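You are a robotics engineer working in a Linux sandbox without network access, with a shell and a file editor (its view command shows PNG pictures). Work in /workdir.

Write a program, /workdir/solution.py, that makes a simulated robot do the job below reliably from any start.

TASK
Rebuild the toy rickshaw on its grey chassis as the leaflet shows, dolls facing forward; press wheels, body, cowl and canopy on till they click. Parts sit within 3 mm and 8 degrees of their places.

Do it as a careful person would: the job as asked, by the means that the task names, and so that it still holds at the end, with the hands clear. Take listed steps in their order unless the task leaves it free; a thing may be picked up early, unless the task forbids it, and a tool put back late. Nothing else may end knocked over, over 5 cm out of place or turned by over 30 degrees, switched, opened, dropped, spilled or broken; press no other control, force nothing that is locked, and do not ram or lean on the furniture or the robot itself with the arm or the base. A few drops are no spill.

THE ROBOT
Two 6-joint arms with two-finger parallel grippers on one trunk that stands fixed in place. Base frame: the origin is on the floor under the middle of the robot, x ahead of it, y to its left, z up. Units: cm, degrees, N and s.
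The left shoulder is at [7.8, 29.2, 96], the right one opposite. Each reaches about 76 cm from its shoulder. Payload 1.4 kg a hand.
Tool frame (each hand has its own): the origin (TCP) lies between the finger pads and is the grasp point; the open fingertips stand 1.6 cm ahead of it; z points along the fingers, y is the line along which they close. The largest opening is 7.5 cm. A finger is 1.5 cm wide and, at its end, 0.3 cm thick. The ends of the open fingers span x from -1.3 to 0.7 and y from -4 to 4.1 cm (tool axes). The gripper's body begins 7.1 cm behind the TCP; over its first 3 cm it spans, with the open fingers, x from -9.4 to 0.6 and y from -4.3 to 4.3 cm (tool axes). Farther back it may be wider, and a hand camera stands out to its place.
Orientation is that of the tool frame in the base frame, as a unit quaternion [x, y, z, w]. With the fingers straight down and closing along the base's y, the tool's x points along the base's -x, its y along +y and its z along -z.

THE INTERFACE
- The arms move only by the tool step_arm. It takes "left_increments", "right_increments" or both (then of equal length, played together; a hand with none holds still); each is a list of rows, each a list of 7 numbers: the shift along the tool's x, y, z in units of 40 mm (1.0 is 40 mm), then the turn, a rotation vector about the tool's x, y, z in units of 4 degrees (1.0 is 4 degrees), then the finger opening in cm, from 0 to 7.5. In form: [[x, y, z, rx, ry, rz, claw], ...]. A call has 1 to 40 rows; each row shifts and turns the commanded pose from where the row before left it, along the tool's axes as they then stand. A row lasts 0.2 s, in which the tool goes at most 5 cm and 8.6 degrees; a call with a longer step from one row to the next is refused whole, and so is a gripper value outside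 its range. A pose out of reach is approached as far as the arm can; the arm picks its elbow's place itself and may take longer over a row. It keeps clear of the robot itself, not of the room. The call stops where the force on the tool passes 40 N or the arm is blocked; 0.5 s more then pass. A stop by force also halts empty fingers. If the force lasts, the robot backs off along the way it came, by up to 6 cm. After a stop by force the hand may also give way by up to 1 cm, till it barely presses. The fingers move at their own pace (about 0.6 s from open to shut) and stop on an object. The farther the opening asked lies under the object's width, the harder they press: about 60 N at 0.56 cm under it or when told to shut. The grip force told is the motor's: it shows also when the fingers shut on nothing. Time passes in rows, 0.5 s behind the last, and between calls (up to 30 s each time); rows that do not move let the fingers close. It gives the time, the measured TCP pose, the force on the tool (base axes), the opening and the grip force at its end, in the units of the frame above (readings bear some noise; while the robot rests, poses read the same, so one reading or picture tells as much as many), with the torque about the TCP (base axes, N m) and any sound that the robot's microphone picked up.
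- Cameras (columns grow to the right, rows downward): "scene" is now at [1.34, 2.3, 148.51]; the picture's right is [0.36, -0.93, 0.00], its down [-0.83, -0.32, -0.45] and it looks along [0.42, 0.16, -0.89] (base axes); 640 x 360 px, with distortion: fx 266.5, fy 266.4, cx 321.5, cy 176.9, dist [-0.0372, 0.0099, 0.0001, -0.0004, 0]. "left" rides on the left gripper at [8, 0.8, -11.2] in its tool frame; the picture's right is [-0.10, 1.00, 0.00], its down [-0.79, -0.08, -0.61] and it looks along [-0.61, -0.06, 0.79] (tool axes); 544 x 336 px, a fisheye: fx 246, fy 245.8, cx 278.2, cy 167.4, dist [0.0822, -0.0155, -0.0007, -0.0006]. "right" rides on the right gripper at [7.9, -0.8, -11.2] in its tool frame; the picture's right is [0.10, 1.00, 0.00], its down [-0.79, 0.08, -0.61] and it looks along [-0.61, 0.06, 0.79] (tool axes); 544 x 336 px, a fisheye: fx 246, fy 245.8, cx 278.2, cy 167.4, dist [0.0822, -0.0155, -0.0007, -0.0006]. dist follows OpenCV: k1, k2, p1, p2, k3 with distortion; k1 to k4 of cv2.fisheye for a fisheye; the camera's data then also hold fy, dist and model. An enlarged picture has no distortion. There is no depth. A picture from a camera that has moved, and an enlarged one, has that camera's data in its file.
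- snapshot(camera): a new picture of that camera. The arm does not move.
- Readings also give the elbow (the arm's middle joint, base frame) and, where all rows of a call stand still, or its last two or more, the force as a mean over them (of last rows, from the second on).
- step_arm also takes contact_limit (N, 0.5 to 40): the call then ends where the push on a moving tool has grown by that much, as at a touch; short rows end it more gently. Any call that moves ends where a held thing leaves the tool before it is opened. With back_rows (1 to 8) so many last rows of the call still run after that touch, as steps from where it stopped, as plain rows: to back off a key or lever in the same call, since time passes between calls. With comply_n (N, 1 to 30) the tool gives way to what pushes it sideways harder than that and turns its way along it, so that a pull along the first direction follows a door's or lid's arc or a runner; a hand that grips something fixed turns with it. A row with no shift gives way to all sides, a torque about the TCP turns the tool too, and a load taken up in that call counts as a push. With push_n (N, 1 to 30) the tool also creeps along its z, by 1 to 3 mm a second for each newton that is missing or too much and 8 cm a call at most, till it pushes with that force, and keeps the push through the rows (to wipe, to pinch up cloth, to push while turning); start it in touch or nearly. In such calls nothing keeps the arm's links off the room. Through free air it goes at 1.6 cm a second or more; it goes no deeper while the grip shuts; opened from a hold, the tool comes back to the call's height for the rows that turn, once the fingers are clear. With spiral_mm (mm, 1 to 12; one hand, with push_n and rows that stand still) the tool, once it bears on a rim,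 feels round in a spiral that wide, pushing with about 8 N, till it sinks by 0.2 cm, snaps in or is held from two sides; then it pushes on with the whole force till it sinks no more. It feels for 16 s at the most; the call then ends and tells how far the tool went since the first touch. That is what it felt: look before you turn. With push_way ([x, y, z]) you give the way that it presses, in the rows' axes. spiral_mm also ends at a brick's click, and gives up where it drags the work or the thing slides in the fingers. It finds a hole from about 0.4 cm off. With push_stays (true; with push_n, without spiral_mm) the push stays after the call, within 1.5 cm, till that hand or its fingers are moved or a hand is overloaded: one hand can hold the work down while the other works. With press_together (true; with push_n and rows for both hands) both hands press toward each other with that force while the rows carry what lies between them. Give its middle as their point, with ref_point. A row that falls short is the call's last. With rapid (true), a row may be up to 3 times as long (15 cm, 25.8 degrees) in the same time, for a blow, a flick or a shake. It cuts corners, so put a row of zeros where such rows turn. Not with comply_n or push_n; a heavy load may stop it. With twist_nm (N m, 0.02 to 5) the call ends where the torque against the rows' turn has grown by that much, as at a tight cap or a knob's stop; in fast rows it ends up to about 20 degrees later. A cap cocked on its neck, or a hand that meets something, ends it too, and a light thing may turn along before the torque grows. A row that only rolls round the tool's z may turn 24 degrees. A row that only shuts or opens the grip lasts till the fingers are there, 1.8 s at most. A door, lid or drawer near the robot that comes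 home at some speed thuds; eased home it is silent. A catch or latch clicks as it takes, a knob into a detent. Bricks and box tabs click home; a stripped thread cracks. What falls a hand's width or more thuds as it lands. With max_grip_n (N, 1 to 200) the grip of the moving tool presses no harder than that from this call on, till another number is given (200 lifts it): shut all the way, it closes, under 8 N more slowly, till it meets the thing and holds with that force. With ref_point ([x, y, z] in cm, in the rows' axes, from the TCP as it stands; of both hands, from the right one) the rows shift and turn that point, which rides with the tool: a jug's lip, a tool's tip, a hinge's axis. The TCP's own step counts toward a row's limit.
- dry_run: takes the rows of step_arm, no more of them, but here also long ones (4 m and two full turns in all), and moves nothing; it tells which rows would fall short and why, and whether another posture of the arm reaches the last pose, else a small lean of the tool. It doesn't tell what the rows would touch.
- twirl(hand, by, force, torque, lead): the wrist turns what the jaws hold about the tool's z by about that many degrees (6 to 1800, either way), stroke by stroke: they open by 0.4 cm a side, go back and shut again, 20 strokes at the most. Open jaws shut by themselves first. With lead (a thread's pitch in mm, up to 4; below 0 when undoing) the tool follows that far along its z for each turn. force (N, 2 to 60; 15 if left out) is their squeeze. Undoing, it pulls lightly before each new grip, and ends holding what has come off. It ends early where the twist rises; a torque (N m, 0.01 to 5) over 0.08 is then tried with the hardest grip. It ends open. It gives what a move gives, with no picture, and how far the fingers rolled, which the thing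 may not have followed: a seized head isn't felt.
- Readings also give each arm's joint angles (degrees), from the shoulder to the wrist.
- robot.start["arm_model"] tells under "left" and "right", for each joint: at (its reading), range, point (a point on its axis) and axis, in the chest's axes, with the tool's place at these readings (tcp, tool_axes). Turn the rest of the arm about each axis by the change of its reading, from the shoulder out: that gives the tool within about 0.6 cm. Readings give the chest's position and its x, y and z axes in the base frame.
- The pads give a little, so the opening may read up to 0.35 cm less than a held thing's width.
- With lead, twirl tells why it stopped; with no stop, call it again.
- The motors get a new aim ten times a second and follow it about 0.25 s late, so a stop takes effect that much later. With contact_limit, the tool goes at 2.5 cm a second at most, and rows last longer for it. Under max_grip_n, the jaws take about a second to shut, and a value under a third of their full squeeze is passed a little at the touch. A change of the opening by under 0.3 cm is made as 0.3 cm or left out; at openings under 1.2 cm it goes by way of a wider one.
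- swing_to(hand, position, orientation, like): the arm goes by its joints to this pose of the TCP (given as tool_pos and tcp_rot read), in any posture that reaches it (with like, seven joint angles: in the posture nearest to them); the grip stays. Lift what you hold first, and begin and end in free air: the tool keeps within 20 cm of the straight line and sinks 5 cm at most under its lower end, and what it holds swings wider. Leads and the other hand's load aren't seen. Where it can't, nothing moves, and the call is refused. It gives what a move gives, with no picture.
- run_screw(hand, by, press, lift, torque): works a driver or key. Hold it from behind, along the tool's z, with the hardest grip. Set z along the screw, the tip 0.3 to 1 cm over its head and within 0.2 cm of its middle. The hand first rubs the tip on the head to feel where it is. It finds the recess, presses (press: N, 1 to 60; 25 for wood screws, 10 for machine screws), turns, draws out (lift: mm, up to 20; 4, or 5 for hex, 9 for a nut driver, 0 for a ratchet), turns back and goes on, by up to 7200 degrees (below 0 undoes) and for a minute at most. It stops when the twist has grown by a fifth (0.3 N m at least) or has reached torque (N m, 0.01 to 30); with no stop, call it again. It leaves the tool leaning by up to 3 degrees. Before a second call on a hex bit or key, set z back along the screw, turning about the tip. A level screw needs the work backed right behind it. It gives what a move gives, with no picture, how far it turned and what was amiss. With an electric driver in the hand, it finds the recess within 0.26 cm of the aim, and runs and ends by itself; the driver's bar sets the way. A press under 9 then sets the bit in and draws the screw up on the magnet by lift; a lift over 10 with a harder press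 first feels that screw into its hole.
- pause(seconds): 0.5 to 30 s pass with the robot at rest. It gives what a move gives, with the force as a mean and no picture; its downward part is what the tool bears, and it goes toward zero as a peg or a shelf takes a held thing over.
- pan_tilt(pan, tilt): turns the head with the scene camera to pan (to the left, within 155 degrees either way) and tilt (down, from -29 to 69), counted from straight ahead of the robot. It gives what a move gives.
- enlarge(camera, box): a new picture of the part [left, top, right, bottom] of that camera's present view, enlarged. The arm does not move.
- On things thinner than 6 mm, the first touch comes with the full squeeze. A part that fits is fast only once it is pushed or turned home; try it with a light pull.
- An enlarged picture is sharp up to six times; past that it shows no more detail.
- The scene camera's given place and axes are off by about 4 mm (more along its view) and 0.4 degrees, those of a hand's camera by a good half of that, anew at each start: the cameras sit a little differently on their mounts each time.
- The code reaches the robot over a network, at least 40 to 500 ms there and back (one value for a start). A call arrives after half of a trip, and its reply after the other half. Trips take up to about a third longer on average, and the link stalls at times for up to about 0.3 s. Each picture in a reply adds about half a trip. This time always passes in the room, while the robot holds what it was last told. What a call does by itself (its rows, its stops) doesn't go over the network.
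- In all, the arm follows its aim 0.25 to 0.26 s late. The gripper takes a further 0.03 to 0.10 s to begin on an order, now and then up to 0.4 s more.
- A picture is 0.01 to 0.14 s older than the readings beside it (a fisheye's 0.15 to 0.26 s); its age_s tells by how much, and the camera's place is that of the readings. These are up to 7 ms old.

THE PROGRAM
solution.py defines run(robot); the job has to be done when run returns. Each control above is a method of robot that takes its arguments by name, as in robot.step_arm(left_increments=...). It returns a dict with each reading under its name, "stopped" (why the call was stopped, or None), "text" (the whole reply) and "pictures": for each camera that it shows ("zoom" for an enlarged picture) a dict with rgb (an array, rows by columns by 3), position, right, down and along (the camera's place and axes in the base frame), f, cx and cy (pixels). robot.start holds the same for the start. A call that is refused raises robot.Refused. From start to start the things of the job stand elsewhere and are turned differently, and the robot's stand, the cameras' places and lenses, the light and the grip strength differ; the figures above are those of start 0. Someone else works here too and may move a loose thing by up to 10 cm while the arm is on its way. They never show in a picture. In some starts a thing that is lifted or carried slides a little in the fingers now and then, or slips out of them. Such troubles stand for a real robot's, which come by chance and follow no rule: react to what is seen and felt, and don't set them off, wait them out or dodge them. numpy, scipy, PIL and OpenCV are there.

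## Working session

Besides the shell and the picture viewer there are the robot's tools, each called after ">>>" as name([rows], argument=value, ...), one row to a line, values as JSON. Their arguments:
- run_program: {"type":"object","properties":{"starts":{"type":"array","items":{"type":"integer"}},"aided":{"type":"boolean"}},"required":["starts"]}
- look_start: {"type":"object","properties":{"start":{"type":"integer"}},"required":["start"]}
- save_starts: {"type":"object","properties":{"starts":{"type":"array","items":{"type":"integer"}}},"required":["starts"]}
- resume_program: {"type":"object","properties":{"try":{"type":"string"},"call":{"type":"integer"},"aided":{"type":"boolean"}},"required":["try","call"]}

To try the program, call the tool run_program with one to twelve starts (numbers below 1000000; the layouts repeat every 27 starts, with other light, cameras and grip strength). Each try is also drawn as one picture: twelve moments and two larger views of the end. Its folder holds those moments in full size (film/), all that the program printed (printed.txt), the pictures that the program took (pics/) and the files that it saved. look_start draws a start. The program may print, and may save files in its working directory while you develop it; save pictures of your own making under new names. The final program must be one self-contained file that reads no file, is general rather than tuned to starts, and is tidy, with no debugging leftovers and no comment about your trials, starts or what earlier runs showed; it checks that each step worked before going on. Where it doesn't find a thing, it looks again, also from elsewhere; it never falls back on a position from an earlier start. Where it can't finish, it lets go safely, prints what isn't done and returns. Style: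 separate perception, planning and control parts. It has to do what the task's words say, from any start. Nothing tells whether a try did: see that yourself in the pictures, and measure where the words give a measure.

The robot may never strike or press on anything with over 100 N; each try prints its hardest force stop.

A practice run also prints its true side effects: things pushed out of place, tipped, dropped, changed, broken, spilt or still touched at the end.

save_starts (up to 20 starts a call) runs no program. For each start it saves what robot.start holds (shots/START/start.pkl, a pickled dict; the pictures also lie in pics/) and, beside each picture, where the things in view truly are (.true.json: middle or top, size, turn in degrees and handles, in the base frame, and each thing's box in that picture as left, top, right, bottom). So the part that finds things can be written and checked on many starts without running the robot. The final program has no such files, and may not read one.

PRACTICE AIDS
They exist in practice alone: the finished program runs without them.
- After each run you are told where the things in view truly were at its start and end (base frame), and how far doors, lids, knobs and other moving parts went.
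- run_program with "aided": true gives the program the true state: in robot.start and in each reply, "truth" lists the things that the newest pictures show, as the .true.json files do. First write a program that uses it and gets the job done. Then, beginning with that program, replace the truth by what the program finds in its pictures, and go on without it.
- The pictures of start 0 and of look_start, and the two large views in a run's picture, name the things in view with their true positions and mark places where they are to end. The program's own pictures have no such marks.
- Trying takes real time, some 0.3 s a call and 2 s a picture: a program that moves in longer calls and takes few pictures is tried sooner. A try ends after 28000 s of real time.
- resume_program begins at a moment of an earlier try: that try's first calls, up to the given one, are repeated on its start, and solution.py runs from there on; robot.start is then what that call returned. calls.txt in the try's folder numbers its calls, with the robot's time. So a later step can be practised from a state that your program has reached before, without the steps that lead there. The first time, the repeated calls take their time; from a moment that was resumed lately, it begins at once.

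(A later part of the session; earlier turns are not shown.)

```bash
cd /workdir; cat src/plan.py
```

```text
import functools
from collections import namedtuple
import numpy as np
from scipy.spatial import cKDTree
from scipy.spatial.distance import cdist
from geo import *
from parts import *


def _hand_spheres():
    """Spheres (x, y, z, radius) in the tool frame that stand for the shut hand, and how each moves as it opens."""
    sections, rows = np.array(FINGER_SECTIONS)[::-1], []
    for z in (1.48, 1.25, 0.95, 0.6, 0.2, -0.25, -0.8, -1.4, -2.1, -2.9, -3.8, -4.8, -5.9):
        xf, a, b, xb, c, d = (np.interp(z, sections[:, 0], column) for column in sections.T[1:])
        for s in np.linspace(0, 1, 4 if z > 0.9 else 6):
            inner, outer = a + s * (c - a), b + s * (d - b)
            radius = (outer - inner) / 2
            x = xf - 0.7 * radius + s * (xb - xf + 1.4 * radius)
            rows += [(x, side * (inner + radius), z, radius - 0.03 * min(z, 0), side / 2) for side in (-1, 1)]
    rows += [(x, y, -7.9, 1.9, 0) for x in np.linspace(-8.2, -0.5, 4) for y in np.linspace(-4.2, 4.2, 5)]
    rows += [(x, 0, -12.2, 1.5, 0) for x in (0, 2, 4, 6)]
    rows = np.array([*rows, (8.75, 0, -12.2, 3.0, 0), (-4.4, 0, -12.5, 4.0, 0), (-4.4, 0, -17, 5.0, 0)])
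    return rows[:, :4], np.outer(rows[:, 4], (0, 1, 0, 0))


HAND, OPENING = _hand_spheres()


def moved(t, spheres):
    points = apply(t, spheres[..., :3])
    return np.concatenate([points, np.broadcast_to(spheres[..., 3:], (*points.shape[:-1], 1))], -1)


def hand_spheres(tools, width):
    return moved(tools, HAND + np.multiply.outer(width, OPENING))


def arm_spheres(hand, tools, joints, width, load=None):
    """Spheres in the room for an arm with its hand and the spheres that ride in it."""
    axes = hand.chain.forward(joints)[1]
    links = np.stack([axes[..., a, :] + s * (axes[..., a + 1, :] - axes[..., a, :])
                      for a in (1, 2) for s in (0.25, 0.5, 0.75, 1)], -2)
    links = np.concatenate([links, np.full_like(links[..., :1], 5.5)], -1)
    return np.concatenate([hand_spheres(tools, width), links, *([] if load is None else [moved(tools, load)])], -2)


def lowest(spheres):
    return (spheres[..., 2] - spheres[..., 3]).min(-1)


def gap_between(spheres, others):
    """The gap between each of some sets of spheres and one other set."""
    flat = spheres.reshape(-1, 4)
    gaps = np.full(len(flat), 9.0)
    low, high = others[:, :3].min(0) - 13, others[:, :3].max(0) + 13
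    near = np.all((flat[:, :3] > low) & (flat[:, :3] < high), 1)
    gaps[near] = (cdist(flat[near, :3], others[:, :3]) - others[:, 3]).min(1) - flat[near, 3]
    return gaps.reshape(spheres.shape[:-1]).min(-1)


def in_batches(function, tools, widths):
    widths = np.broadcast_to(widths, len(tools))
    return np.concatenate([[], *(function(tools[i:i + 100], widths[i:i + 100]) for i in range(0, len(tools), 100))])


def penalty(room, ample, least):
    """The cost of having so much room: none if it is ample, endless under the least."""
    return np.where(room < least, np.inf, 4 * np.clip((ample - room) / (ample - least), 0, 1) ** 2)


def reach_cost(hand, tools, *others):
    """How awkward it is for a hand to reach tool poses, and with each the poses that go with it."""
    return penalty(np.min([hand.solve(t)[1] for t in (tools, *others)], 0), 20, 3)


class Room:
    """What a hand has to keep clear of, as things stand now; with `alone`, the other arm is thought away."""

    def __init__(self, hand, ignore=(), alone=False):
        rig, mate = hand.rig, hand.rig.other(hand)
        self.hand, self.level = hand, rig.level
        self.placed = [(thing.shape, thing.pose) for thing in rig.things if thing.found and thing not in ignore
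                       and thing.holder is not hand and not (alone and thing.holder)]
        self.placed += [(BASE_PLATE, np.eye(4)), (MAST, np.eye(4)), *rig.fences]
        self.mate = None if alone else arm_spheres(mate, mate.tool.pose, mate.joints, mate.width)
        self.load = hand.load_spheres()

    def gaps(self, tools, width, load=None, table=True):
        """The least clearance of the arm at each pose, up to 2 cm."""
        return self.clearances(tools, width, load, table).min(0)

    def clearances(self, tools, width, load=None, table=True):
        """How far the arm is at each pose from the things, and from the other arm."""
        spheres = arm_spheres(self.hand, tools, self.hand.solve(tools)[0], width, load)
        flat = spheres[..., :3].reshape(-1, 3)
        low, high = flat.min(0), flat.max(0)
        gaps = [shape.gap(t, spheres) for shape, t in self.placed
                if norm(apply(t, shape.middle) - np.clip(apply(t, shape.middle), low, high)) < shape.reach + 7]
        gaps.append(np.minimum(lowest(spheres) - self.level + (0 if table else 0.7), 2))
        return np.array([np.min(gaps, 0), gaps[-1] + 9 if self.mate is None else gap_between(spheres, self.mate)])

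    def crowding(self, costs, tools, widths):
        """Adds to the finite costs of grasping at tool poses what the nearness of things costs."""
        costs, open_ = costs.copy(), np.flatnonzero(np.isfinite(costs))
        gaps = functools.partial(self.gaps, table=False)
        added = penalty(in_batches(gaps, tools[open_], widths[open_] + SPARE), 0.7, 0.02)
        tight = open_[added > 3]
        added[added > 3] = 3 + penalty(in_batches(gaps, tools[tight], widths[tight] + TIGHT), 0.7, -0.03)
        costs[open_] += added
        return costs

    def opening(self, tool, width):
        """How wide the fingers may open about something of this width."""
        return min(7.5, width + np.clip(SPARE + 2 * self.gaps(tool, width + SPARE, table=False) - 0.4, TIGHT, SPARE))

    def route(self, goal, width, berth=3.5):
        """Poses that lead to `goal` clear of everything, and by so much of the other arm; or None."""
        hand = self.hand
        start, (end, leeway) = hand.joints, hand.solve(goal)
        if leeway < 0:
            return None
        ends = hand.chain.pose(np.array([start, end]))
        tight, low = self.clearances(ends, width, self.load), self.heights(ends, width)
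        for vias in self._detours(start, end):
            corners = [start, *vias, end]
            poses = hand.chain.pose(np.vstack([np.linspace(a, b, 2 + int(np.abs(b - a) @ [1, 1, 0.8, 0.5, 0.4, 0.3] / 3))[1:]
                                               for a, b in zip(corners, corners[1:])]))
            away = cdist(poses[:, :3, 3], ends[:, :3, 3]) + angle_between(poses[:, None], ends) / 20
            needs = np.minimum([[1.5], [berth]], np.min(tight[:, None] - 0.1 + 0.2 * away, 2))
            cruising = np.minimum(5, np.min(low - 2 + 0.5 * cdist(poses[:, :2, 3], ends[:, :2, 3]), 1))
            if np.all(self.heights(poses, width) > cruising) and all(
                    np.all(self.clearances(poses[::stride], width, self.load) >= needs[:, ::stride]) for stride in (6, 1)):
                return [*poses[:-1], goal]
        return None

    def heights(self, tools, width):
        """How far the hand and its load are over the table."""
        spheres = [hand_spheres(tools, width), *([] if self.load is None else [moved(tools, self.load)])]
        return lowest(np.concatenate(spheres, -2)) - self.level

    def raised(self, joints, height):
        """Joint angles with the tool higher up, and nearer to the shoulder where it has to be."""
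        t = self.hand.chain.pose(joints)
        inward = unit((self.hand.chain.base - t[:3, 3]) * [1, 1, 0])
        found, leeway = self.hand.solve(pose(np.outer([0, 2, 5, 9, 14], inward) + height * UP) @ t)
        return found[np.argmax(leeway > 1)] if leeway.max() > 1 else joints

    def drawn_back(self, joints, distance):
        found, leeway = self.hand.solve(self.hand.chain.pose(joints) @ shift(z=-distance))
        return found if leeway > 1 else joints

    def _detours(self, start, end):
        yield []
        for way in (3, 7, 14):
            for aside in (self.raised, self.drawn_back):
                first, last = aside(start, way), aside(end, way)
                yield from ([first], [last], [first, last])
        random = np.random.default_rng(0)
        for _ in range(80):
            first, last = (random.choice([self.raised, self.drawn_back])(q, random.uniform(2, 14)) for q in (start, end))
            middle = first + (last - first) * random.uniform(0, 1, 6) + random.normal(0, 1, 6) * [15, 0, 0, 0, 10, 20]
            middle = self.raised(middle + [0, -random.uniform(0, 30), 0, 0, 0, 0], random.uniform(0, 8))
            if self.hand.chain.leeway(middle) > 2:
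                yield [first, middle, last]


Grasps = namedtuple("Grasps", "pose width cost")  # tool poses in a thing's frame, with what belongs to each
SPARE, TIGHT = 1.0, 0.45  # by how much the fingers open wider than what they take, with room and without
PAD_GIVE = 0.09  # by how much the opening reads less than what is gripped
PAD_POINTS = [(0.25, 1.34, 5.0), (0.27, 1.22, 2.0), (-0.1, 1.22, 2.5), (0, 1.05, 1.0), (-0.12, 0.62, 0.3), (-0.25, 0.17, 0.0)]


@functools.lru_cache(maxsize=32)
def grasps_of(shape):
    """Every way to close the fingers on a shape's pinches without touching it elsewhere."""
    poses, widths, costs = [], [], []
    for middle, axis, width, cost in shape.pinches:
        for sign in (1, -1):
            closing = sign * direction(axis)
            first = pose(middle, frame_along(-UP if abs(closing[2]) < 0.5 else (1, 0, 0), closing))
            for x, z, shallowness in PAD_POINTS:
                poses += list(first @ turn("y", np.arange(0, 360, 9)) @ shift(-x, 0, -z))
                widths += [width] * 40
                costs += [cost + shallowness] * 40
    poses, widths, costs = np.array(poses), np.array(widths), np.array(costs)
    free = in_batches(lambda tools, width: shape.gap(np.eye(4), hand_spheres(tools, width + 0.4)), poses, widths) > 0.05
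    return Grasps(poses[free], widths[free], costs[free])


def present_grasp(thing):
    """The grasp in which a thing is held. It can be kept, but not be taken anew."""
    return Grasps(inv(thing.local)[None], np.array([thing.holder.width + PAD_GIVE]), np.array([np.inf]))


def lean(tools):
    """By how many degrees tools point away from straight down."""
    return angle_to(tools[..., :3, 2], -UP)


def visit_costs(hand, shape, grasps, places):
    """For each place and grasp, how awkward it is to have the hand there. At all places the shape lies alike."""
    support = apply(places[0], shape.corners)[:, 2].min()
    least = np.where(np.isfinite(grasps.cost), 0.04, -0.15)
    clear = np.flatnonzero(lowest(hand_spheres(places[0] @ grasps.pose, grasps.width + SPARE)) > support + least)
    costs = np.full((len(places), len(grasps.pose)), np.inf)
    for row, place in zip(costs, places):
        tools = place @ grasps.pose[clear]
        row[clear] = reach_cost(hand, tools, tools @ shift(z=-3), shift(z=2.5) @ tools) + (lean(tools) / 40) ** 2
    return costs


Step = namedtuple("Step", "kind hand grasp width place")


class Ways:
    """Finds the cheapest chain of takes, puts and handovers that ends in a grasp fit for a purpose.
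    `purpose(hand, grasps)` gives each grasp's cost for it. A state is a hand together with a grasp."""

    PUT, PASS = 6.0, 16.0

    def __init__(self, rig, thing, purpose, hands):
        self.rig, self.thing, self.hands = rig, thing, hands
        self.spin, self.holder = thing.free_spin(), thing.holder
        self.grasps = grasps_of(thing.shape)._replace(pose=self.spin @ grasps_of(thing.shape).pose)
        if self.holder:
            self.grasps = Grasps(*map(np.concatenate, zip(self.grasps, present_grasp(thing))))
        self.count = len(self.grasps.pose)
        self.grip_costs = np.concatenate([self.grasps.cost + thing.misses(hand, self.grasps.pose) for hand in hands])
        self.end_costs = np.concatenate([purpose(hand, self.grasps) for hand in hands])
        self.rooms = [Room(hand, thing.members, alone=True) for hand in hands]
        self.places, self.place_costs, self.visits = np.zeros((0, 4, 4)), np.zeros(0), np.zeros((0, len(self.grip_costs)))
        self.handy, self.passes, self.checked = [], None, set()
        if self.holder:
            self.start = np.full(len(self.grip_costs), np.inf)
            self.start[(hands.index(self.holder) + 1) * self.count - 1] = 0
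        else:
            self.start = self._crowded(thing.pose, self._visits(thing.pose[None])[0]) + self.grip_costs

    def next_step(self):
        """What to do now; None if there is no way."""
        for widen, good_enough in ((None, self.PUT + 3), (self._add_places, self.PASS + 12), (self._add_passes, np.inf)):
            if widen:
                widen()
            cost, states, vias = self._cheapest()
            while cost < good_enough and not self._confirm(states, vias):
                cost, states, vias = self._cheapest()
            if cost < good_enough:
                self.cost, self.plan = cost, (states, vias)
                if not self.holder or not vias:
                    return self._step("keep" if self.holder else "take", states[0])
                if vias[0] >= 0:
                    return self._step("put", states[0], self.places[vias[0]])
                return self._step("pass", states[1], self._meeting(*states[:2]))
        return None

    def _step(self, kind, state, place=None):
        hand, grasp = divmod(state, self.count)
        return Step(kind, self.hands[hand], self.grasps.pose[grasp], self.grasps.width[grasp], place)

    def _visits(self, places):
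        return np.hstack([visit_costs(hand, self.thing.shape, self.grasps, places) for hand in self.hands])

    def _crowded(self, place, costs):
        return np.concatenate([room.crowding(part, place @ self.grasps.pose, self.grasps.width)
                               for room, part in zip(self.rooms, costs.reshape(len(self.hands), -1))])

    def _add_places(self):
        for rest, steadiness in self.thing.shape.rests:
            places, costs = free_places(self.rig, self.thing, rest @ inv(self.spin)) if steadiness >= 8 else ([], [])
            if len(places):
                self.places, self.visits = np.r_[self.places, places], np.r_[self.visits, self._visits(places)]
                self.place_costs = np.r_[self.place_costs, costs + self.PUT + penalty(steadiness, 18, 8) / 2]

    def _add_passes(self):
        if len(self.hands) == 2:
            firm = np.flatnonzero(self.grasps.cost < 3.5)
            self.handy = np.union1d(np.random.default_rng(0).permutation(firm)[:500], [self.count - 1])
            along = self.grasps.pose[self.handy, :3, 2]
            self.passes = np.where(along @ along.T < 0.3, self.PASS, np.inf)

    def _cheapest(self):
        """The cost, the states, and between them the places (-1 for a handover) of the best way, as far as known."""
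        costs, trail, best, everyone = self.start, [], (np.inf, [], []), np.arange(len(self.start))
        for _ in range(4):
            states, vias = [int(np.argmin(costs + self.end_costs))], []
            if (costs + self.end_costs)[states[0]] < best[0]:
                cost = (costs + self.end_costs)[states[0]]
                for before, via in trail[::-1]:
                    states, vias = [int(before[states[0]]), *states], [int(via[states[0]]), *vias]
                best = cost, states, vias
            if not len(self.places) or costs.min() + self.PUT >= best[0]:
                break
            putting = self.visits + costs
            taking = self.visits + (putting.min(1) + self.place_costs)[:, None]
            via = taking.argmin(0)
            before, reached = putting.argmin(1)[via], taking[via, everyone]
            for giver in range(2 if len(self.handy) else 0):
                givers, takers = self.handy + giver * self.count, self.handy + (1 - giver) * self.count
                passing = self.passes + costs[givers, None]
                better = passing.min(0) < reached[takers]
                takers = takers[better]
                reached[takers], before[takers], via[takers] = passing.min(0)[better], givers[passing.argmin(0)[better]], -1
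            costs = reached + self.grip_costs
            trail.append((before, via))
        return best

    def _confirm(self, states, vias):
        """Looks closer at the first leg that was only thought to be free; tells whether all of them were known."""
        for giver, taker, via in zip(states, states[1:], vias):
            if via >= 0:
                if via not in self.checked:
                    self.checked.add(via)
                    self.visits[via] = self._crowded(self.places[via], self.visits[via])
                    return False
                continue
            pair = np.searchsorted(self.handy, [giver % self.count, taker % self.count])
            for grasp in pair:
                if (grasp,) not in self.checked:
                    self.checked.add((grasp,))
                    open_ = np.flatnonzero(np.isfinite(self.passes[grasp]))
                    poses, widths, _ = (column[self.handy] for column in self.grasps)
                    gaps = gripper(round(widths[grasp] + 0.4, 1)).gap(poses[grasp], hand_spheres(poses[open_], widths[open_] + 0.5))
                    self.passes[grasp, open_] = self.passes[open_, grasp] = self.PASS + 2 * penalty(gaps, 0.9, 0.15)
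                    return False
            if self._meeting(giver, taker) is None:
                self.passes[tuple(pair)] = np.inf
                return False
        return True

    def _meeting(self, *states):
        middle = pose(self.thing.shape.middle)
        sides = [(step.hand, inv(middle) @ step.grasp, step.width + SPARE) for step in (self._step(None, s) for s in states)]
        found = meeting(self.rig, *sides, 180, self.thing.shape.reach)
        return None if found is None else found[1] @ inv(middle)


def meeting(rig, first, second, slant, reach):
    """A place over the table where two hands can work on one thing, and its cost. Each side is a hand, its tool's
    pose in the frame that is sought, and its opening. That frame's z slants by so many degrees at most."""
    random, count = np.random.default_rng(0), 12000
    turns = turn("z", random.uniform(0, 360, count))
    turns = turns @ turn("x", np.degrees(np.arccos(random.uniform(np.cos(np.radians(slant)), 1, count))))
    turns = turns @ turn("z", random.uniform(0, 360, count))
    offsets = random.uniform((-4, -10, 3), (12, 10, 24), (count, 3))
    frames = pose(rig.site[:3, 3] + offsets) @ turns
    costs = offsets[:, 2] / 4 + norm(offsets[:, :2]) / 8 + 2 * (angle_to(frames[:, :3, 2], UP) / slant) ** 2
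    for hand, tool, _ in (first, second):
        frames, costs = frames[np.isfinite(costs)], costs[np.isfinite(costs)]
        costs = costs + 2 * penalty(np.min([hand.solve(frames @ tool @ shift(z=z))[1] for z in (0, -4)], 0), 25, 7)
    order = np.argsort(costs)[:min(120, np.isfinite(costs).sum())]
    ball = np.array([[0, 0, 0, reach]])
    for batch in (order[start:start + 15] for start in range(0, len(order), 15)):
        gaps = [Room(hand, alone=True).gaps(frames[batch] @ tool, width, moved(inv(tool), ball)) for hand, tool, width in (first, second)]
        for index in batch[np.min(gaps, 0) > 1.8]:
            arms = [arm_spheres(hand, frames[index] @ tool, hand.solve(frames[index] @ tool)[0], width)
                    for hand, tool, width in (first, second)]
            if min(gap_between(a[a[:, 3] > 1.4], b) for a, b in (arms, arms[::-1])) > 0.8:
                return costs[index], frames[index]
    return None


SIGHTS = np.array([turn("z", azimuth) @ turn("y", 90 + dip) for dip in (12, 24, 36, 50, 65, 85)
                   for azimuth in range(0, 360, 15 if dip < 60 else 40)])


def viewpoints(hand, point, wish, distances, room):
    """Free poses of the tool from which its camera sees a point past the fingers, the best first.
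    `wish(directions)` tells what each direction of sight costs; the later distances cost more."""
    sights, axes = SIGHTS[:, :3, 2], (SIGHTS @ (turn("z", np.arange(0, 360, 24)) @ turn("y", 21))[:, None])[..., :3, :3]
    tools = pose(point - np.multiply.outer(distances, sights)[:, None] - axes @ hand.camera.local[:3, 3], axes)
    joints, leeway = hand.solve(tools)
    costs = wish(sights) + penalty(leeway, 15, 3) + np.abs(joints - hand.joints) @ [1, 1, 0.7, 0.5, 0.5, 0.3] / 80
    costs += penalty(tools[..., 0, 3] - hand.chain.base[0], 20, 10)
    costs, tools = (costs + 1.2 * np.arange(len(distances))[:, None, None]).ravel(), tools.reshape(-1, 4, 4)
    order = np.argsort(costs)[:min(1500, np.isfinite(costs).sum())]
    for batch in (order[start:start + 40] for start in range(0, len(order), 40)):
        yield from tools[batch[room.gaps(tools[batch], hand.width, room.load) > 1.7]]


def hidden(points, sights, placed):
    """For each direction of sight, the share of some points that shapes at their poses would hide."""
    lines = points[:, None] - np.multiply.outer(np.arange(1.0, 14, 0.7), sights).transpose(1, 0, 2)[:, None]
    lines = np.concatenate([lines, np.full_like(lines[..., :1], 0.2)], -1)
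    return np.mean(np.min([shape.gap(t, lines, 0.1) for shape, t in placed], 0) < 0, 1)


def likeliest_aim(misses):
    """By how much a seat most likely lies beside where it is seen, given the places at which a part has missed it."""
    spots = np.stack(np.meshgrid(*[np.linspace(-0.4, 0.4, 33)] * 2), -1).reshape(-1, 2)
    hits = np.exp(-(cdist(spots, np.vstack([spots, *misses])) / 0.13) ** 2)
    odds = np.exp(-0.5 * (norm(spots) / 0.15) ** 2) * np.prod(1 - 0.85 * hits[:, len(spots):], 1)
    return spots[np.argmax(odds @ hits[:, :len(spots)])]


GROUND = np.stack(np.meshgrid(np.arange(14.0, 100), np.arange(-65.0, 95), indexing="ij"), -1)


def on_ground(chart, points):
    """Looks points up in a chart that has a value for each point of the ground."""
    cells = np.clip(np.rint(points[..., :2] - GROUND[0, 0]).astype(int), 0, np.array(chart.shape) - 1)
    return chart[cells[..., 0], cells[..., 1]]


def free_room(rig, ignore):
    """Charts of how far the table's edge or the nearest thing is, and of where a tray is."""
    points, room, on_tray = np.dstack([GROUND, np.full(rig.ground.shape, rig.level)]), rig.ground, np.zeros(rig.ground.shape, bool)
    for thing in rig.things:
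        if thing.found and not thing.holder and thing not in ignore:
            if thing.shape.reach < 15:
                gaps = cKDTree(apply(thing.pose, thing.shape.skin[:, :3])[:, :2]).query(GROUND)[0] - 0.5
            else:
                beyond = np.abs(apply(inv(thing.pose), points)[..., :2]) - thing.shape.high[:2]
                gaps = norm(np.maximum(beyond, 0))
                if thing.shape is TRAY:
                    on_tray |= gaps == 0
                    gaps = np.maximum(gaps, -beyond.max(-1) - 0.8)
            room = np.minimum(room, gaps)
    return room, on_tray


def distances_out(rig, points):
    """How far points lie from each arm's base, along the table."""
    return np.array([norm((points - hand.chain.base)[..., :2]) for hand in rig.hands])


def free_frames(rig, thing, size, trays):
    """Level frames on the table or a tray, by spot and heading, and the room about a footprint of this half size."""
    room, on_tray = free_room(rig, thing.members)
    spots = GROUND[(room > size.min() + 1) & (trays | ~on_tray)]
    spots = np.column_stack([spots, rig.level + TRAY_FLOOR * on_ground(on_tray, spots)])
    spots = spots[distances_out(rig, spots).min(0) < 56]
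    frames = pose(spots)[:, None] @ turn("z", np.arange(0, 360, 20))
    footprint = np.stack(np.meshgrid(*(np.linspace(-s, s, int(s / 1.3) + 2) for s in size), 0), -1).reshape(-1, 3)
    return frames, on_ground(room, apply(frames, footprint)).min(-1)


def free_places(rig, thing, rest):
    """Where a thing can be laid in a rest, and the costs: for each heading, a place for both hands and one for each."""
    frames, room = free_frames(rig, thing, np.abs(apply(rest, thing.shape.corners)[:, :2]).max(0), True)
    stretch = np.maximum(np.abs(distances_out(rig, frames[..., :3, 3]) - 40) - 4, 0) / 3
    costs = penalty(room, 5, 1.2) + norm((frames - rig.site)[..., :3, 3]) / 30
    best = np.zeros(costs.shape, bool)
    for each in (*stretch, stretch.max(0)) if len(frames) else ():
        best[(costs + each).argmin(0), np.arange(costs.shape[1])] = True
    best &= np.isfinite(costs)
    return frames[best] @ rest, costs[best]


def sites(rig, chassis):
    """Level poses on the bare table for the middle of the vehicle, some for each heading, and their costs."""
    frames, room = free_frames(rig, chassis, np.array([8.2, 3.7]), False)
    distances = distances_out(rig, frames[..., :3, 3])
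    costs = 2 * penalty(room, 7, 1.5) + (np.maximum(distances - 46, 0) + np.maximum(34 - distances, 0)).sum(0) / 2
    best = np.isfinite(costs) & (np.argsort(np.argsort(costs, 0), 0) < 8)
    return frames[best], costs[best]


def lying_odds(rig, lost, ground, placed):
    """How likely it is for each point of the ground that one of some lost things lies there."""
    odds = (0.05 if 0 < len(lost) < 3 else 0.6) * (rig.ground > -2) * (distances_out(rig, ground).min(0) < 58)
    for thing in lost:
        if thing.parent is not None:
            odds += 2 * np.exp(-0.5 * (norm(ground - thing.middle * [1, 1, 0] - rig.level * UP) / 9) ** 2)
    balls = np.dstack([ground, np.zeros(odds.shape)])[:, :, None]
    for shape, t in placed:
        odds += (shape is TRAY) * np.all(np.abs(apply(inv(t), ground)[..., :2]) < TRAY.high[:2] + 5, -1)
    for shape, t in placed:
        odds *= shape.gap(t, balls) > 0
    return odds


def bounds(rig, points, brinks):
    """From points that are known to be over the table, and its front edge if that was seen: a chart of how far inside
    its edge each point of the ground is at least, and fences before what may stand beside and behind."""
    frame = max(brinks, key=lambda brink: -apply(inv(brink), points.mean(0))[0], default=np.eye(4))
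    low, high = (function(apply(inv(frame), points)[:, :2], 0) for function in (np.min, np.max))
    low[0] = min(low[0], 2.5) if brinks else low[0]
    ground = (GROUND - frame[:2, 3]) @ frame[:2, :2]
    left, right, back = max(points[:, 1].max() + 9, 58), min(points[:, 1].min() - 9, -58), points[:, 0].max() + 12
    fences = [shift(y=left) @ turn("z", 90), shift(y=right) @ turn("z", -90), shift(back, 0, -68)]
    return np.minimum(ground - low, high - ground).min(-1) + 1.5, [(WALL, rig.table.pose @ fence) for fence in fences]
```

```bash
cd /workdir; cat src/rig.py src/belief.py; cat exp/det.py exp/sl.sh exp/pics.py exp/lg.sh; cat /tmp/t2.py
```

```text
import itertools
import numpy as np
from geo import *
from kin import *
from belief import *
from parts import *
from plan import moved, GROUND


class Trouble(Exception):
    """A step did not go as it should."""


class Thing(Frame):
    """Something with a shape that lies on the table, sits on another thing or is in a hand."""

    def __init__(self, rig, name, shape):
        super().__init__(rig.belief, None, np.eye(4), 0, 0)
        self.rig, self.name, self.shape = rig, name, shape
        self.found, self.failures = False, []
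        rig.things.append(self)

    @property
    def middle(self):
        return apply(self.pose, self.shape.middle)

    @property
    def holder(self):
        """The hand that carries it, if any."""
        if isinstance(self.parent, Thing):
            return self.parent.holder
        return next((hand for hand in self.rig.hands if hand.tool is self.parent), None)

    @property
    def members(self):
        """The thing and all that sits on it."""
        return [self, *(m for thing in self.rig.things if thing.parent is self and thing.found for m in thing.members)]

    def upright_frame(self):
        """A frame at its middle with the room's axes, in its own frame."""
        return inv(self.pose) @ pose(self.middle)

    def play(self, cm, degrees):
        """The covariance of a slide by about so much, between the pads or on what it stands on."""
        if isinstance(self.parent, Wrist):
            return spread((cm, cm / 5, cm), (degrees / 4, degrees, degrees / 4), inv(self.local))
        return spread((cm, cm, cm / 4), (degrees / 4, degrees / 4, degrees), self.upright_frame())

    def free_spin(self):
        """The turn of a round thing about its axis that lines its x-z plane up with how it lies or is held."""
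        if not self.shape.round or not (self.holder or abs(self.pose[2, 2]) < 0.7):
            return np.eye(4)
        return turn("z", heading(self.local[1]) - 90 if self.holder else heading(self.pose[2]))

    def misses(self, hand, grasps):
        """What it costs that grasps like these have failed before."""
        return sum((4.0 * (who is hand) * ((angle_between(grasps, failed) < 20) & (norm((grasps - failed)[:, :3, 3]) < 1.2))
                    for who, failed in self.failures), np.zeros(len(grasps)))


class Hand:
    """One arm with its gripper and camera. Poses given to it are true poses, as far as the belief knows them."""

    def __init__(self, rig, side):
        self.rig, self.side, start = rig, side, rig.reply
        self.chain, self.lens = Chain(start, side), Picture(start["pictures"][side])
        self.tool = Wrist(rig.belief, self.chain, *self.reading())
        self.mount = inv(self.tool.read) @ self.lens.pose
        self.camera = Frame(rig.belief, self.tool, self.mount, 0.25, 0.3)
        self.aim, self.claw, self.gripped = self.tool.read, min(7.5, self.width), 0.0
        self.tool.shape = gripper(round(self.width, 2))

    def reading(self):
        reply = self.rig.reply
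        read = pose(reply[self.side + "_tool_pos"], Rotation.from_quat(reply[self.side + "_tcp_rot"]).as_matrix())
        return read, np.array(reply[self.side + "_joint angles"])[JOINTS]

    @property
    def width(self):
        return self.rig.reply[self.side + "_width"]

    @property
    def force(self):
        return np.array(self.rig.reply[self.side + "_contact_force"])

    @property
    def joints(self):
        """The true joint angles."""
        return self.tool.true_joints

    @property
    def load(self):
        return next((thing for thing in self.rig.things if thing.parent is self.tool), None)

    def load_spheres(self):
        if self.load is None:
            return None
        return np.vstack([moved(inv(self.tool.pose) @ member.pose, member.shape.skin) for member in self.load.members])

    def solve(self, goal):
        """The true joint angles of a pose, and how far the motors are from their ends there."""
        joints = self.chain.inverse(goal)
        return joints, self.chain.leeway(joints - np.degrees(self.tool.errors[:6]))

    def steps(self, poses, cm=4.0, degrees=8.0):
        """Steps that lead through poses by no more than so much each."""
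        way = [self.tool.read, *map(self.tool.as_read, poses)]
        marks = np.cumsum([0] + [max(norm((b - a)[:3, 3]) / cm, angle_between(a, b) / degrees, 1e-6)
                                 for a, b in zip(way, way[1:])])
        stops = np.interp(np.linspace(0, marks[-1], int(np.ceil(marks[-1])) + 1), marks, np.arange(len(way)))
        legs = np.minimum(stops.astype(int), len(way) - 2)
        way = [blend(way[leg], way[leg + 1], stop - leg) for leg, stop in zip(legs, stops)]
        return [pose_twist(inv(a) @ b) for a, b in zip(way, way[1:])]

    def steps_to_aim(self, aim, cm=1.0):
        """Steps that bring the commanded pose to `aim`, wherever the tool is."""
        count = int(max(norm((aim - self.aim)[:3, 3]) / cm, angle_between(aim, self.aim) / 6)) + 1
        way = [blend(self.aim, aim, s) for s in np.linspace(0, 1, count + 1)]
        return [pose_twist(inv(a) @ b) for a, b in zip(way, way[1:])]

    def move(self, *poses, cm=4.0, degrees=8.0, still=0, **options):
        return self.rig.drive({self: self.steps(poses, cm, degrees)}, still, **options)

    def miss(self, goal):
        return apart(goal, self.tool.pose)

    def creep(self, goal, within, tries=4):
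        """Moves up to a pose till the readings say that the tool is there; tells whether nothing was in the way."""
        free = self.force
        for _ in range(tries):
            if self.miss(goal) < within:
                break
            slack = inv(self.tool.read) @ self.aim
            stopped = self.move(goal, cm=1, degrees=4, still=2, contact_limit=8)
            if stopped or abs(self.force - free)[2] > 3.2 or norm(self.force - free) > 7:
                self.rig.drive({self: self.steps_to_aim(self.tool.read @ slack)})
                return False
        return self.miss(goal) < 0.3

    def grip(self, width):
        self.claw = min(width, 7.5)
        self.rig.drive({self: []}, 1)

    def rest(self):
        """Waits till the arm is still; stretched out, it swings on after a move."""
        for _ in range(5):
            before = self.tool.read
            self.rig.call("pause", seconds=0.5)
            if apart(before, self.tool.read) < 0.05:
                break

    def picture(self, point=None, radius=None):
        """A picture taken at rest: the whole view, or what lies within `radius` of a point, enlarged."""
        if self.joints[2] < 48:
            self.rest()
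        if point is None:
            return Picture(self.rig.call("snapshot", camera=self.side)["pictures"][self.side])
        local = apply(inv(self.camera.pose), point)
        half = np.clip(1.05 * self.lens.focal[0] * np.arctan(radius / norm(local)), 45, 167)
        middle = np.clip(self.lens.pixels(local), half, self.lens.size - half)
        box = [int(v) for v in (*(middle - half), *(middle + half))]
        return Picture(self.rig.call("enlarge", camera=self.side, box=box)["pictures"]["zoom"])


class Rig:
    """The robot, and what is believed about it and the things."""

    def __init__(self, robot):
        self.robot, self.reply, self.belief, self.things = robot, robot.start, Belief(), []
        self.hands = [Hand(self, side) for side in ("left", "right")]
        self.table = Frame(self.belief, None, shift(z=USUAL_TABLE_HEIGHT), (0, 0, 1.5), 0)
        self.ground = np.minimum(GROUND[..., 0] - 32, 52 - np.abs(GROUND[..., 1]))
        self.site, self.clicks, self.disturbed, self.fences = None, 0, False, [(UNSEEN, self.table.pose)]

    def other(self, hand):
        return self.hands[hand is self.hands[0]]

    @property
    def level(self):
        return self.table.pose[2, 3]

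    @property
    def scenery(self):
        free = [thing for thing in self.things if thing.found and not isinstance(thing.parent, Thing)]
        return [*(member for thing in free for member in thing.members), *(hand.tool for hand in self.hands)]

    def call(self, control, ways=(), **arguments):
        """Uses a control and takes in its readings; `ways` are the hands with the poses that they are to pass."""
        try:
            reply = getattr(self.robot, control)(**arguments)
        except self.robot.Refused as refusal:
            raise Trouble(f"{control} was refused: {refusal}")
        self.reply = {**self.reply, **reply, "stopped": reply.get("stopped") or "out of reach" in reply["text"]}
        self.clicks += any(sound in str(reply.get("heard")) for sound in ("snap", "click"))
        for hand in self.hands if "left_tool_pos" in reply else ():
            hand.tool.moved_to(*hand.reading(), () if self.reply["stopped"] else dict(ways).get(hand, ()))
            hand.tool.shape = gripper(round(hand.width, 2))
        return self.reply

    def drive(self, moves, still=0, **options):
        """Plays the steps of one hand or of both together, then some still rows. Tells why it stopped, if it did."""
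        count, stopped = max(map(len, moves.values())) + still, None
        moves = {hand: np.vstack([*steps, np.zeros((count - len(steps), 6))]) for hand, steps in moves.items()}
        for start in range(0, count, 40):
            rows, shifts = {}, {}
            for hand, steps in moves.items():
                steps = steps[start:start + 40]
                rows[hand.side + "_increments"] = [[*row, float(hand.claw)] for row in (steps / ROW_UNITS).tolist()]
                shifts[hand] = np.array(list(itertools.accumulate(map(twist_pose, steps), np.matmul)))
            ways = [(hand, hand.tool.read @ shifts[hand]) for hand in moves]
            stopped = self.call("step_arm", ways, **rows, **options)["stopped"]
            for hand in moves:
                hand.aim = hand.tool.read if stopped else hand.aim @ shifts[hand][-1]
            self._mind_loads(moves, stopped)
            if stopped:
                break
        return stopped

    def _mind_loads(self, moving, stopped):
        """Notes what has slipped out of a hand."""
        for hand in self.hands:
            thing = hand.load
            left = hand in moving and len(moving) == 1 and "left the tool" in str(stopped)
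            if thing and hand.claw == 0 and (left or hand.width < max(hand.gripped - 0.9, hand.gripped / 2)):
                thing.attach(self.table)
                thing.found = False
                raise Trouble(f"the {thing.name} slipped out of the {hand.side} hand")


USUAL_TABLE_HEIGHT = 74.0
ROW_UNITS = np.repeat([4, np.radians(4)], 3)
import numpy as np
from geo import *
from vision import *


class Belief:
    """One Gaussian over the errors of the arms, the cameras and the things: an extended Kalman filter."""

    def __init__(self):
        self.nodes, self.covariance = [], np.zeros((0, 0))

    def enrol(self, node, covariance):
        start, size = len(self.covariance), len(covariance)
        self.covariance = np.pad(self.covariance, (0, size))
        self.covariance[start:, start:] = covariance
        self.nodes.append(node)
        return slice(start, start + size)

    def slope(self, a, b):
        """How the pose of `b` as seen from `a` (None: the room) changes with the errors, in the axes of `b`."""
        return b.slope() if a is None else b.slope() - adjoint(inv(b.pose) @ a.pose) @ a.slope()

    def doubt(self, a, b):
        slope = self.slope(a, b)
        return slope @ self.covariance @ slope.T

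    def _correct(self, a, b, at, target, noise, information):
        """Moves frame `at` on `b` toward `target` in `a`, as far as the covariances and `noise` let it."""
        total = np.zeros(len(self.covariance))
        for _ in range(3):
            slope = adjoint(inv(at)) @ self.slope(a, b)
            shared = self.covariance @ slope.T
            prior = slope @ shared + noise
            miss = pose_twist(inv(b.pose @ at) @ (target if a is None else a.pose @ target))
            step = shared @ np.linalg.solve(prior, miss + slope @ total) - total
            for node in self.nodes:
                node.nudge(step[node.span])
            total += step
        weight = np.linalg.inv(prior) if information is None else np.linalg.solve(np.eye(6) + information @ prior,
                                                                                  information)
        self.covariance -= shared @ weight @ shared.T
        self.covariance = (self.covariance + self.covariance.T) / 2

    def tell(self, a, b, expected, cm, degrees, at=np.eye(4)):
        """Takes in that frame `at` on `b` lies at `expected` in `a`, within these spreads."""
        self._correct(a, b, at, expected, spread(cm, degrees), None)

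    def surprise(self, a, b, expected, cm, degrees, at=np.eye(4)):
        """By how many standard deviations such a tale differs from the belief."""
        lever, miss = adjoint(inv(at)), pose_twist(inv(b.pose @ at) @ a.pose @ expected)
        return np.sqrt(miss @ np.linalg.solve(lever @ self.doubt(a, b) @ lever.T + spread(cm, degrees), miss))

    def absorb(self, camera, thing, fit):
        sight = inv(fit.pose)[:3, 3]
        depth = np.r_[unit(sight), 0, 0, 0] * 0.02 * max(norm(sight) - 24, 0)
        self._correct(camera, thing, np.eye(4), fit.pose, FIT_NOISE + np.outer(depth, depth), fit.information)


FIT_NOISE = spread(0.012, 0.2)


class Frame:
    """A pose that is fixed to a parent (None: the room) and known only within some spread."""

    def __init__(self, belief, parent, local, cm, degrees):
        self.belief, self.parent, self.local = belief, parent, local
        self.span = belief.enrol(self, spread(cm, degrees))

    @property
    def pose(self):
        return self.local if self.parent is None else self.parent.pose @ self.local

    def slope(self):
        slope = np.zeros((6, len(self.belief.covariance)))
        if self.parent is not None:
            slope = adjoint(inv(self.local)) @ self.parent.slope()
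        slope[:, self.span] += np.eye(6)
        return slope

    def nudge(self, step):
        self.local = self.local @ twist_pose(step)

    def _restate(self, slope):
        change = np.eye(len(self.belief.covariance))
        change[self.span] = slope
        self.belief.covariance = change @ self.belief.covariance @ change.T

    def attach(self, parent):
        """From now on it moves with `parent`."""
        self._restate(self.belief.slope(parent, self))
        self.parent, self.local = parent, self.pose if parent is None else inv(parent.pose) @ self.pose

    def reframe(self, t):
        """It has turned out to lie at `t` of where it was thought."""
        self._restate(adjoint(inv(t)) @ np.eye(len(self.belief.covariance))[self.span])
        self.local = self.local @ t

    def loosen(self, covariance):
        """It may have moved by so much."""
        self.belief.covariance[self.span, self.span] += covariance

    def place(self, parent, local, covariance):
        """Forgets what was known and starts from a new guess."""
        self.belief.covariance[self.span] = self.belief.covariance[:, self.span] = 0
        self.parent, self.local = parent, local
        self.loosen(covariance)


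class Wrist:
    """The true pose of a tool. It differs from the read one by each joint's offset, its give under the arm's weight
    and its play, by the first joint's backlash, and by a wobble. Play and wobble are forgotten as the arm moves on."""

    OFFSET, GIVE, PLAY = [1.5, 1.5, 1.5, 2, 2, 3], [0, 0.1, 0.1, 0.4, 0.4, 0.4], [0.05, 0.03, 0.03, 0.06, 0.1, 0.1]
    VARIANCE = np.r_[np.radians([*OFFSET, *GIVE, *PLAY]) ** 2, np.diag(spread(0.2, 0.5))]
    BACKLASH = 0.12

    def __init__(self, belief, chain, read, joints):
        self.belief, self.chain, self.read, self.joints = belief, chain, read, joints
        self.errors, self.lag = np.zeros(24), 0.0
        self.span = belief.enrol(self, np.diag(self.VARIANCE))
        self.nudge(0)

    def _true_joints(self, joints, errors, lag):
        give = errors[6:12] * self.chain.weight_torques(joints)
        return joints + np.degrees(errors[:6] + give + errors[12:18]) + lag * np.eye(6)[0]

    def _error(self, joints, errors, lag):
        return inv(self.chain.pose(joints)) @ self.chain.pose(self._true_joints(joints, errors, lag)) @ twist_pose(errors[18:])

    def nudge(self, step):
        self.errors = self.errors + step
        self.true_joints = self._true_joints(self.joints, self.errors, self.lag)
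        self.pose = self.read @ self._error(self.joints, self.errors, self.lag)

    def slope(self):
        tool, points, axes = self.chain.forward(self.true_joints)
        turns = np.hstack([np.cross(axes, tool[:3, 3] - points) @ tool[:3, :3], axes @ tool[:3, :3]]).T
        slope = np.zeros((6, len(self.belief.covariance)))
        slope[:, self.span] = np.hstack([turns, turns * self.chain.weight_torques(self.joints), turns, np.eye(6)])
        return slope

    def _kept(self, read, joints):
        """The shares of the errors that are left after a move to these readings."""
        way = np.linalg.norm(read[:3, 3] - self.read[:3, 3]) / 30 + angle_between(read, self.read) / 60
        play = np.exp(-np.abs(joints - self.joints) / 0.25 - min(0.3, 10 * way))
        return np.r_[np.ones(12), play, np.full(6, np.exp(-(way / 0.7) ** 2 - 0.03 * way - 0.0003))]

    def as_read(self, goal):
        """What the motors will read when the tool truly stands at `goal`."""
        now, then = self.chain.inverse(np.array([self.pose, goal]))
        lag = np.clip(self.lag - 4 * (then - now)[0], -self.BACKLASH, self.BACKLASH)
        left = self.errors * self._kept(goal @ inv(self.pose) @ self.read, self.joints + then - now)
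        return goal @ inv(self._error(2 * then - self._true_joints(then, left, lag), left, lag))

    def moved_to(self, read, joints, passed=()):
        """Takes in new readings, and the poses that the motors have passed on the way to them."""
        swings = self.chain.inverse(np.array([self.read, *passed, read]))[:, 0]
        behind = swings - swings[-1]
        last = np.r_[behind[0], behind[np.abs(behind) > 3 * self.BACKLASH]][-1]
        kept, covariance = self._kept(read, joints), self.belief.covariance
        self.read, self.joints, self.lag = read, joints, np.clip(self.lag + last, -self.BACKLASH, self.BACKLASH)
        covariance[self.span] *= kept[:, None]
        covariance[:, self.span] *= kept
        covariance[self.span, self.span] += np.diag((1 - kept ** 2) * self.VARIANCE)
        self.nudge(self.errors * (kept - 1))

    def loosen(self, covariance):
        """A load may have bent the arm by so much more than its motors tell."""
        wobble = slice(self.span.stop - 6, self.span.stop)
        self.belief.covariance[wobble, wobble] += covariance
"""dev: template stage of the detector against truth"""
from sv import *
from spot import *
from job import PARTS
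from parts import *
from fake import NAMES,true_pose
import time
SH={**PARTS,'wheel':WHEEL}
cv2.setNumThreads(1)
if __name__=='__main__':
  rows={}
  for n in range(17):
    v=load(n)
    for k,names in ((1,'canopy cowl seat suitcase driver handlebar'),(3,'body bench wheel passenger'),(7,'chassis')):
        d=v[k]; pic=Picture(d['data']); V=inv(d['camera']); tl=d['tools'][d['side']=='right']
        ov=Overview(pic,V@shift(z=74),[(gripper(round(tl[0],2)),V@tl[1])])
        for name in names.split():
            sh=SH[name]; T=[t for t in d['truth'] if NAMES.get(t['name'])==name]; true=[0]; false=[0]
            for ray in ov.spots(sh,lambda p:(p[:,0]>20)&(p[:,0]<80),8):
                m,t=ov.guesses(sh,ray)[0]; t=d['camera']@t; e=min([norm(apply(t,sh.middle)-x['centre']) for x in T],default=99)
                (true if e<4.5 else false).append(m)
            rows.setdefault(name,[]).append(f'{100*max(true):2.0f}/{100*max(false):2.0f}' if T else f'--/{100*max(false):2.0f}')
  for k,r in rows.items(): print(f'{k:10}',*r)
# survey summary of a run
for d in /workdir/runs/$1_start*; do echo "== ${d##*_}"; grep -E "LOOK|   lost|BRINK|MISSED|END|Error|proof.*(no.*TRUE|OK.*\])" $d/log.txt | sed -E 's/ +/ /g; s/\[ /[/g; s/ \]/]/g; s/\.([] ])/\1/g; s/ LOOK ([0-9]+) (.)[a-z]* \[([-0-9]+)[.0-9]* ([-0-9]+).*/| \1\2(\3,\4)/; s/ level.*//; s/ lost//; s/ block//; s/ ag .*//; s/ see / /; s/handlebar/hb/; s/passenger/pas/; s/wheel/w/g; s/ ext [0-9.]*//; s/ proof/ !/; s/(( [0-9]+\/[0-9]+){4})( [0-9]+\/[0-9]+)*/\1/' | tr -d '\n' | cut -c1-${L:-900}; grep COMPARE $d/log.txt | tail -1 | sed -E 's/ +/ /g' | cut -c1-400; done
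import sys,glob; sys.path.insert(0,'/workdir/exp')
from sv import *
run=sys.argv[1].replace('_','_start'); cols=int(sys.argv[2]); w=int(sys.argv[3]); ims=[]
calls=[l for l in open(f'/workdir/runs/{run}/calls.txt')]
import harness
R=harness.raws(f'/workdir/runs/{run}'); order=[n for n in sorted(R) if R[n][0] in('enlarge','snapshot')]
files=[f for f in sorted(glob.glob(f'/workdir/runs/{run}/pics/*.png'),key=lambda f:int(f.split('/')[-1].split('_')[0])) if not f.split('/')[-1].startswith('000')]
files=files[len(files)-len(order):]
for n in map(int,sys.argv[4:]):
    im=cv2.imread(files[order.index(n)])[...,::-1].copy(); im=cv2.resize(im,(w,w*im.shape[0]//im.shape[1]),interpolation=cv2.INTER_AREA); cv2.putText(im,str(n),(3,18),0,.6,(255,0,0),2); ims.append(im)
sheet(ims,cols,w=w)
# lg.sh RUN_START [from to]  summary, or the full log between two calls
f=/workdir/runs/${1/_/_start}/log.txt
if [ -z "$2" ]; then echo "== $1"; grep -E "CHECKPOINT|PRINT|STOP|SOUND|MISSED|BLOCKED|SHORT|Error|END|CHEAT|  put |hand_over|pushed.*False" $f | sed -E 's/CHECKPOINT/CP/; s/ clock.*//; s/ +/ /g; s/ at \[.*//; s/ ag .*//; s/Trying to [^:]*://; s/PRINT/!!/' | cut -c1-${W:-70} | awk '{printf "%s%s",($1=="CP"?"\n":" |"),$0}' | cut -c1-${L:-600}; echo
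else awk -v a=$2 -v b=$3 '{for(i=1;i<=NF&&i<5;i++) if($i ~ /^[0-9]+$/){n=$i;break}; if(n>=a&&n<=b) print}' $f | sed -E 's/ +/ /g; s/\[ /[/g; s/ \]/]/g' | cut -c1-${W:-170}; fi
import sys; sys.path.insert(0,'/workdir/exp')
from det import *
for n in map(int,sys.argv[1:]):
    v=load(n); TT=[t for d in v for t in d['truth']]; out=[]
    for k in (1,5,7,9):
        d=v[k]; V=inv(d['camera'])
        pic=Picture(d['data']); tl=d['tools'][d['side']=='right']; t0=time.time()
        ov=Overview(pic,V@shift(z=74),[(gripper(round(tl[0],2)),inv(d['camera'])@tl[1])])
        s=f'| {k}:'
        for m,t in ov.traces(LEAFLET,np.arange(-24,25,4))[:2]:
            C=[shift(*x['centre'][:2],74)@turn('z',x['yaw']+90)@shift(-9.65) for x in TT if 'leaflet' in x['name']]
            t=inv(V)@t; c=C[0] if C else t@shift(99); e=pose_twist(inv(c)@t)
            s+=f' {m:.2f}'+(f'[{e[0]:.0f} {e[1]:.0f} {e[2]:.0f} {np.degrees(e[5]):.0f}]' if norm(e[:3])<5.5 else '')
        out.append(s)
    print(n,*out,f'{time.time()-t0:.0f}s',flush=True)
```

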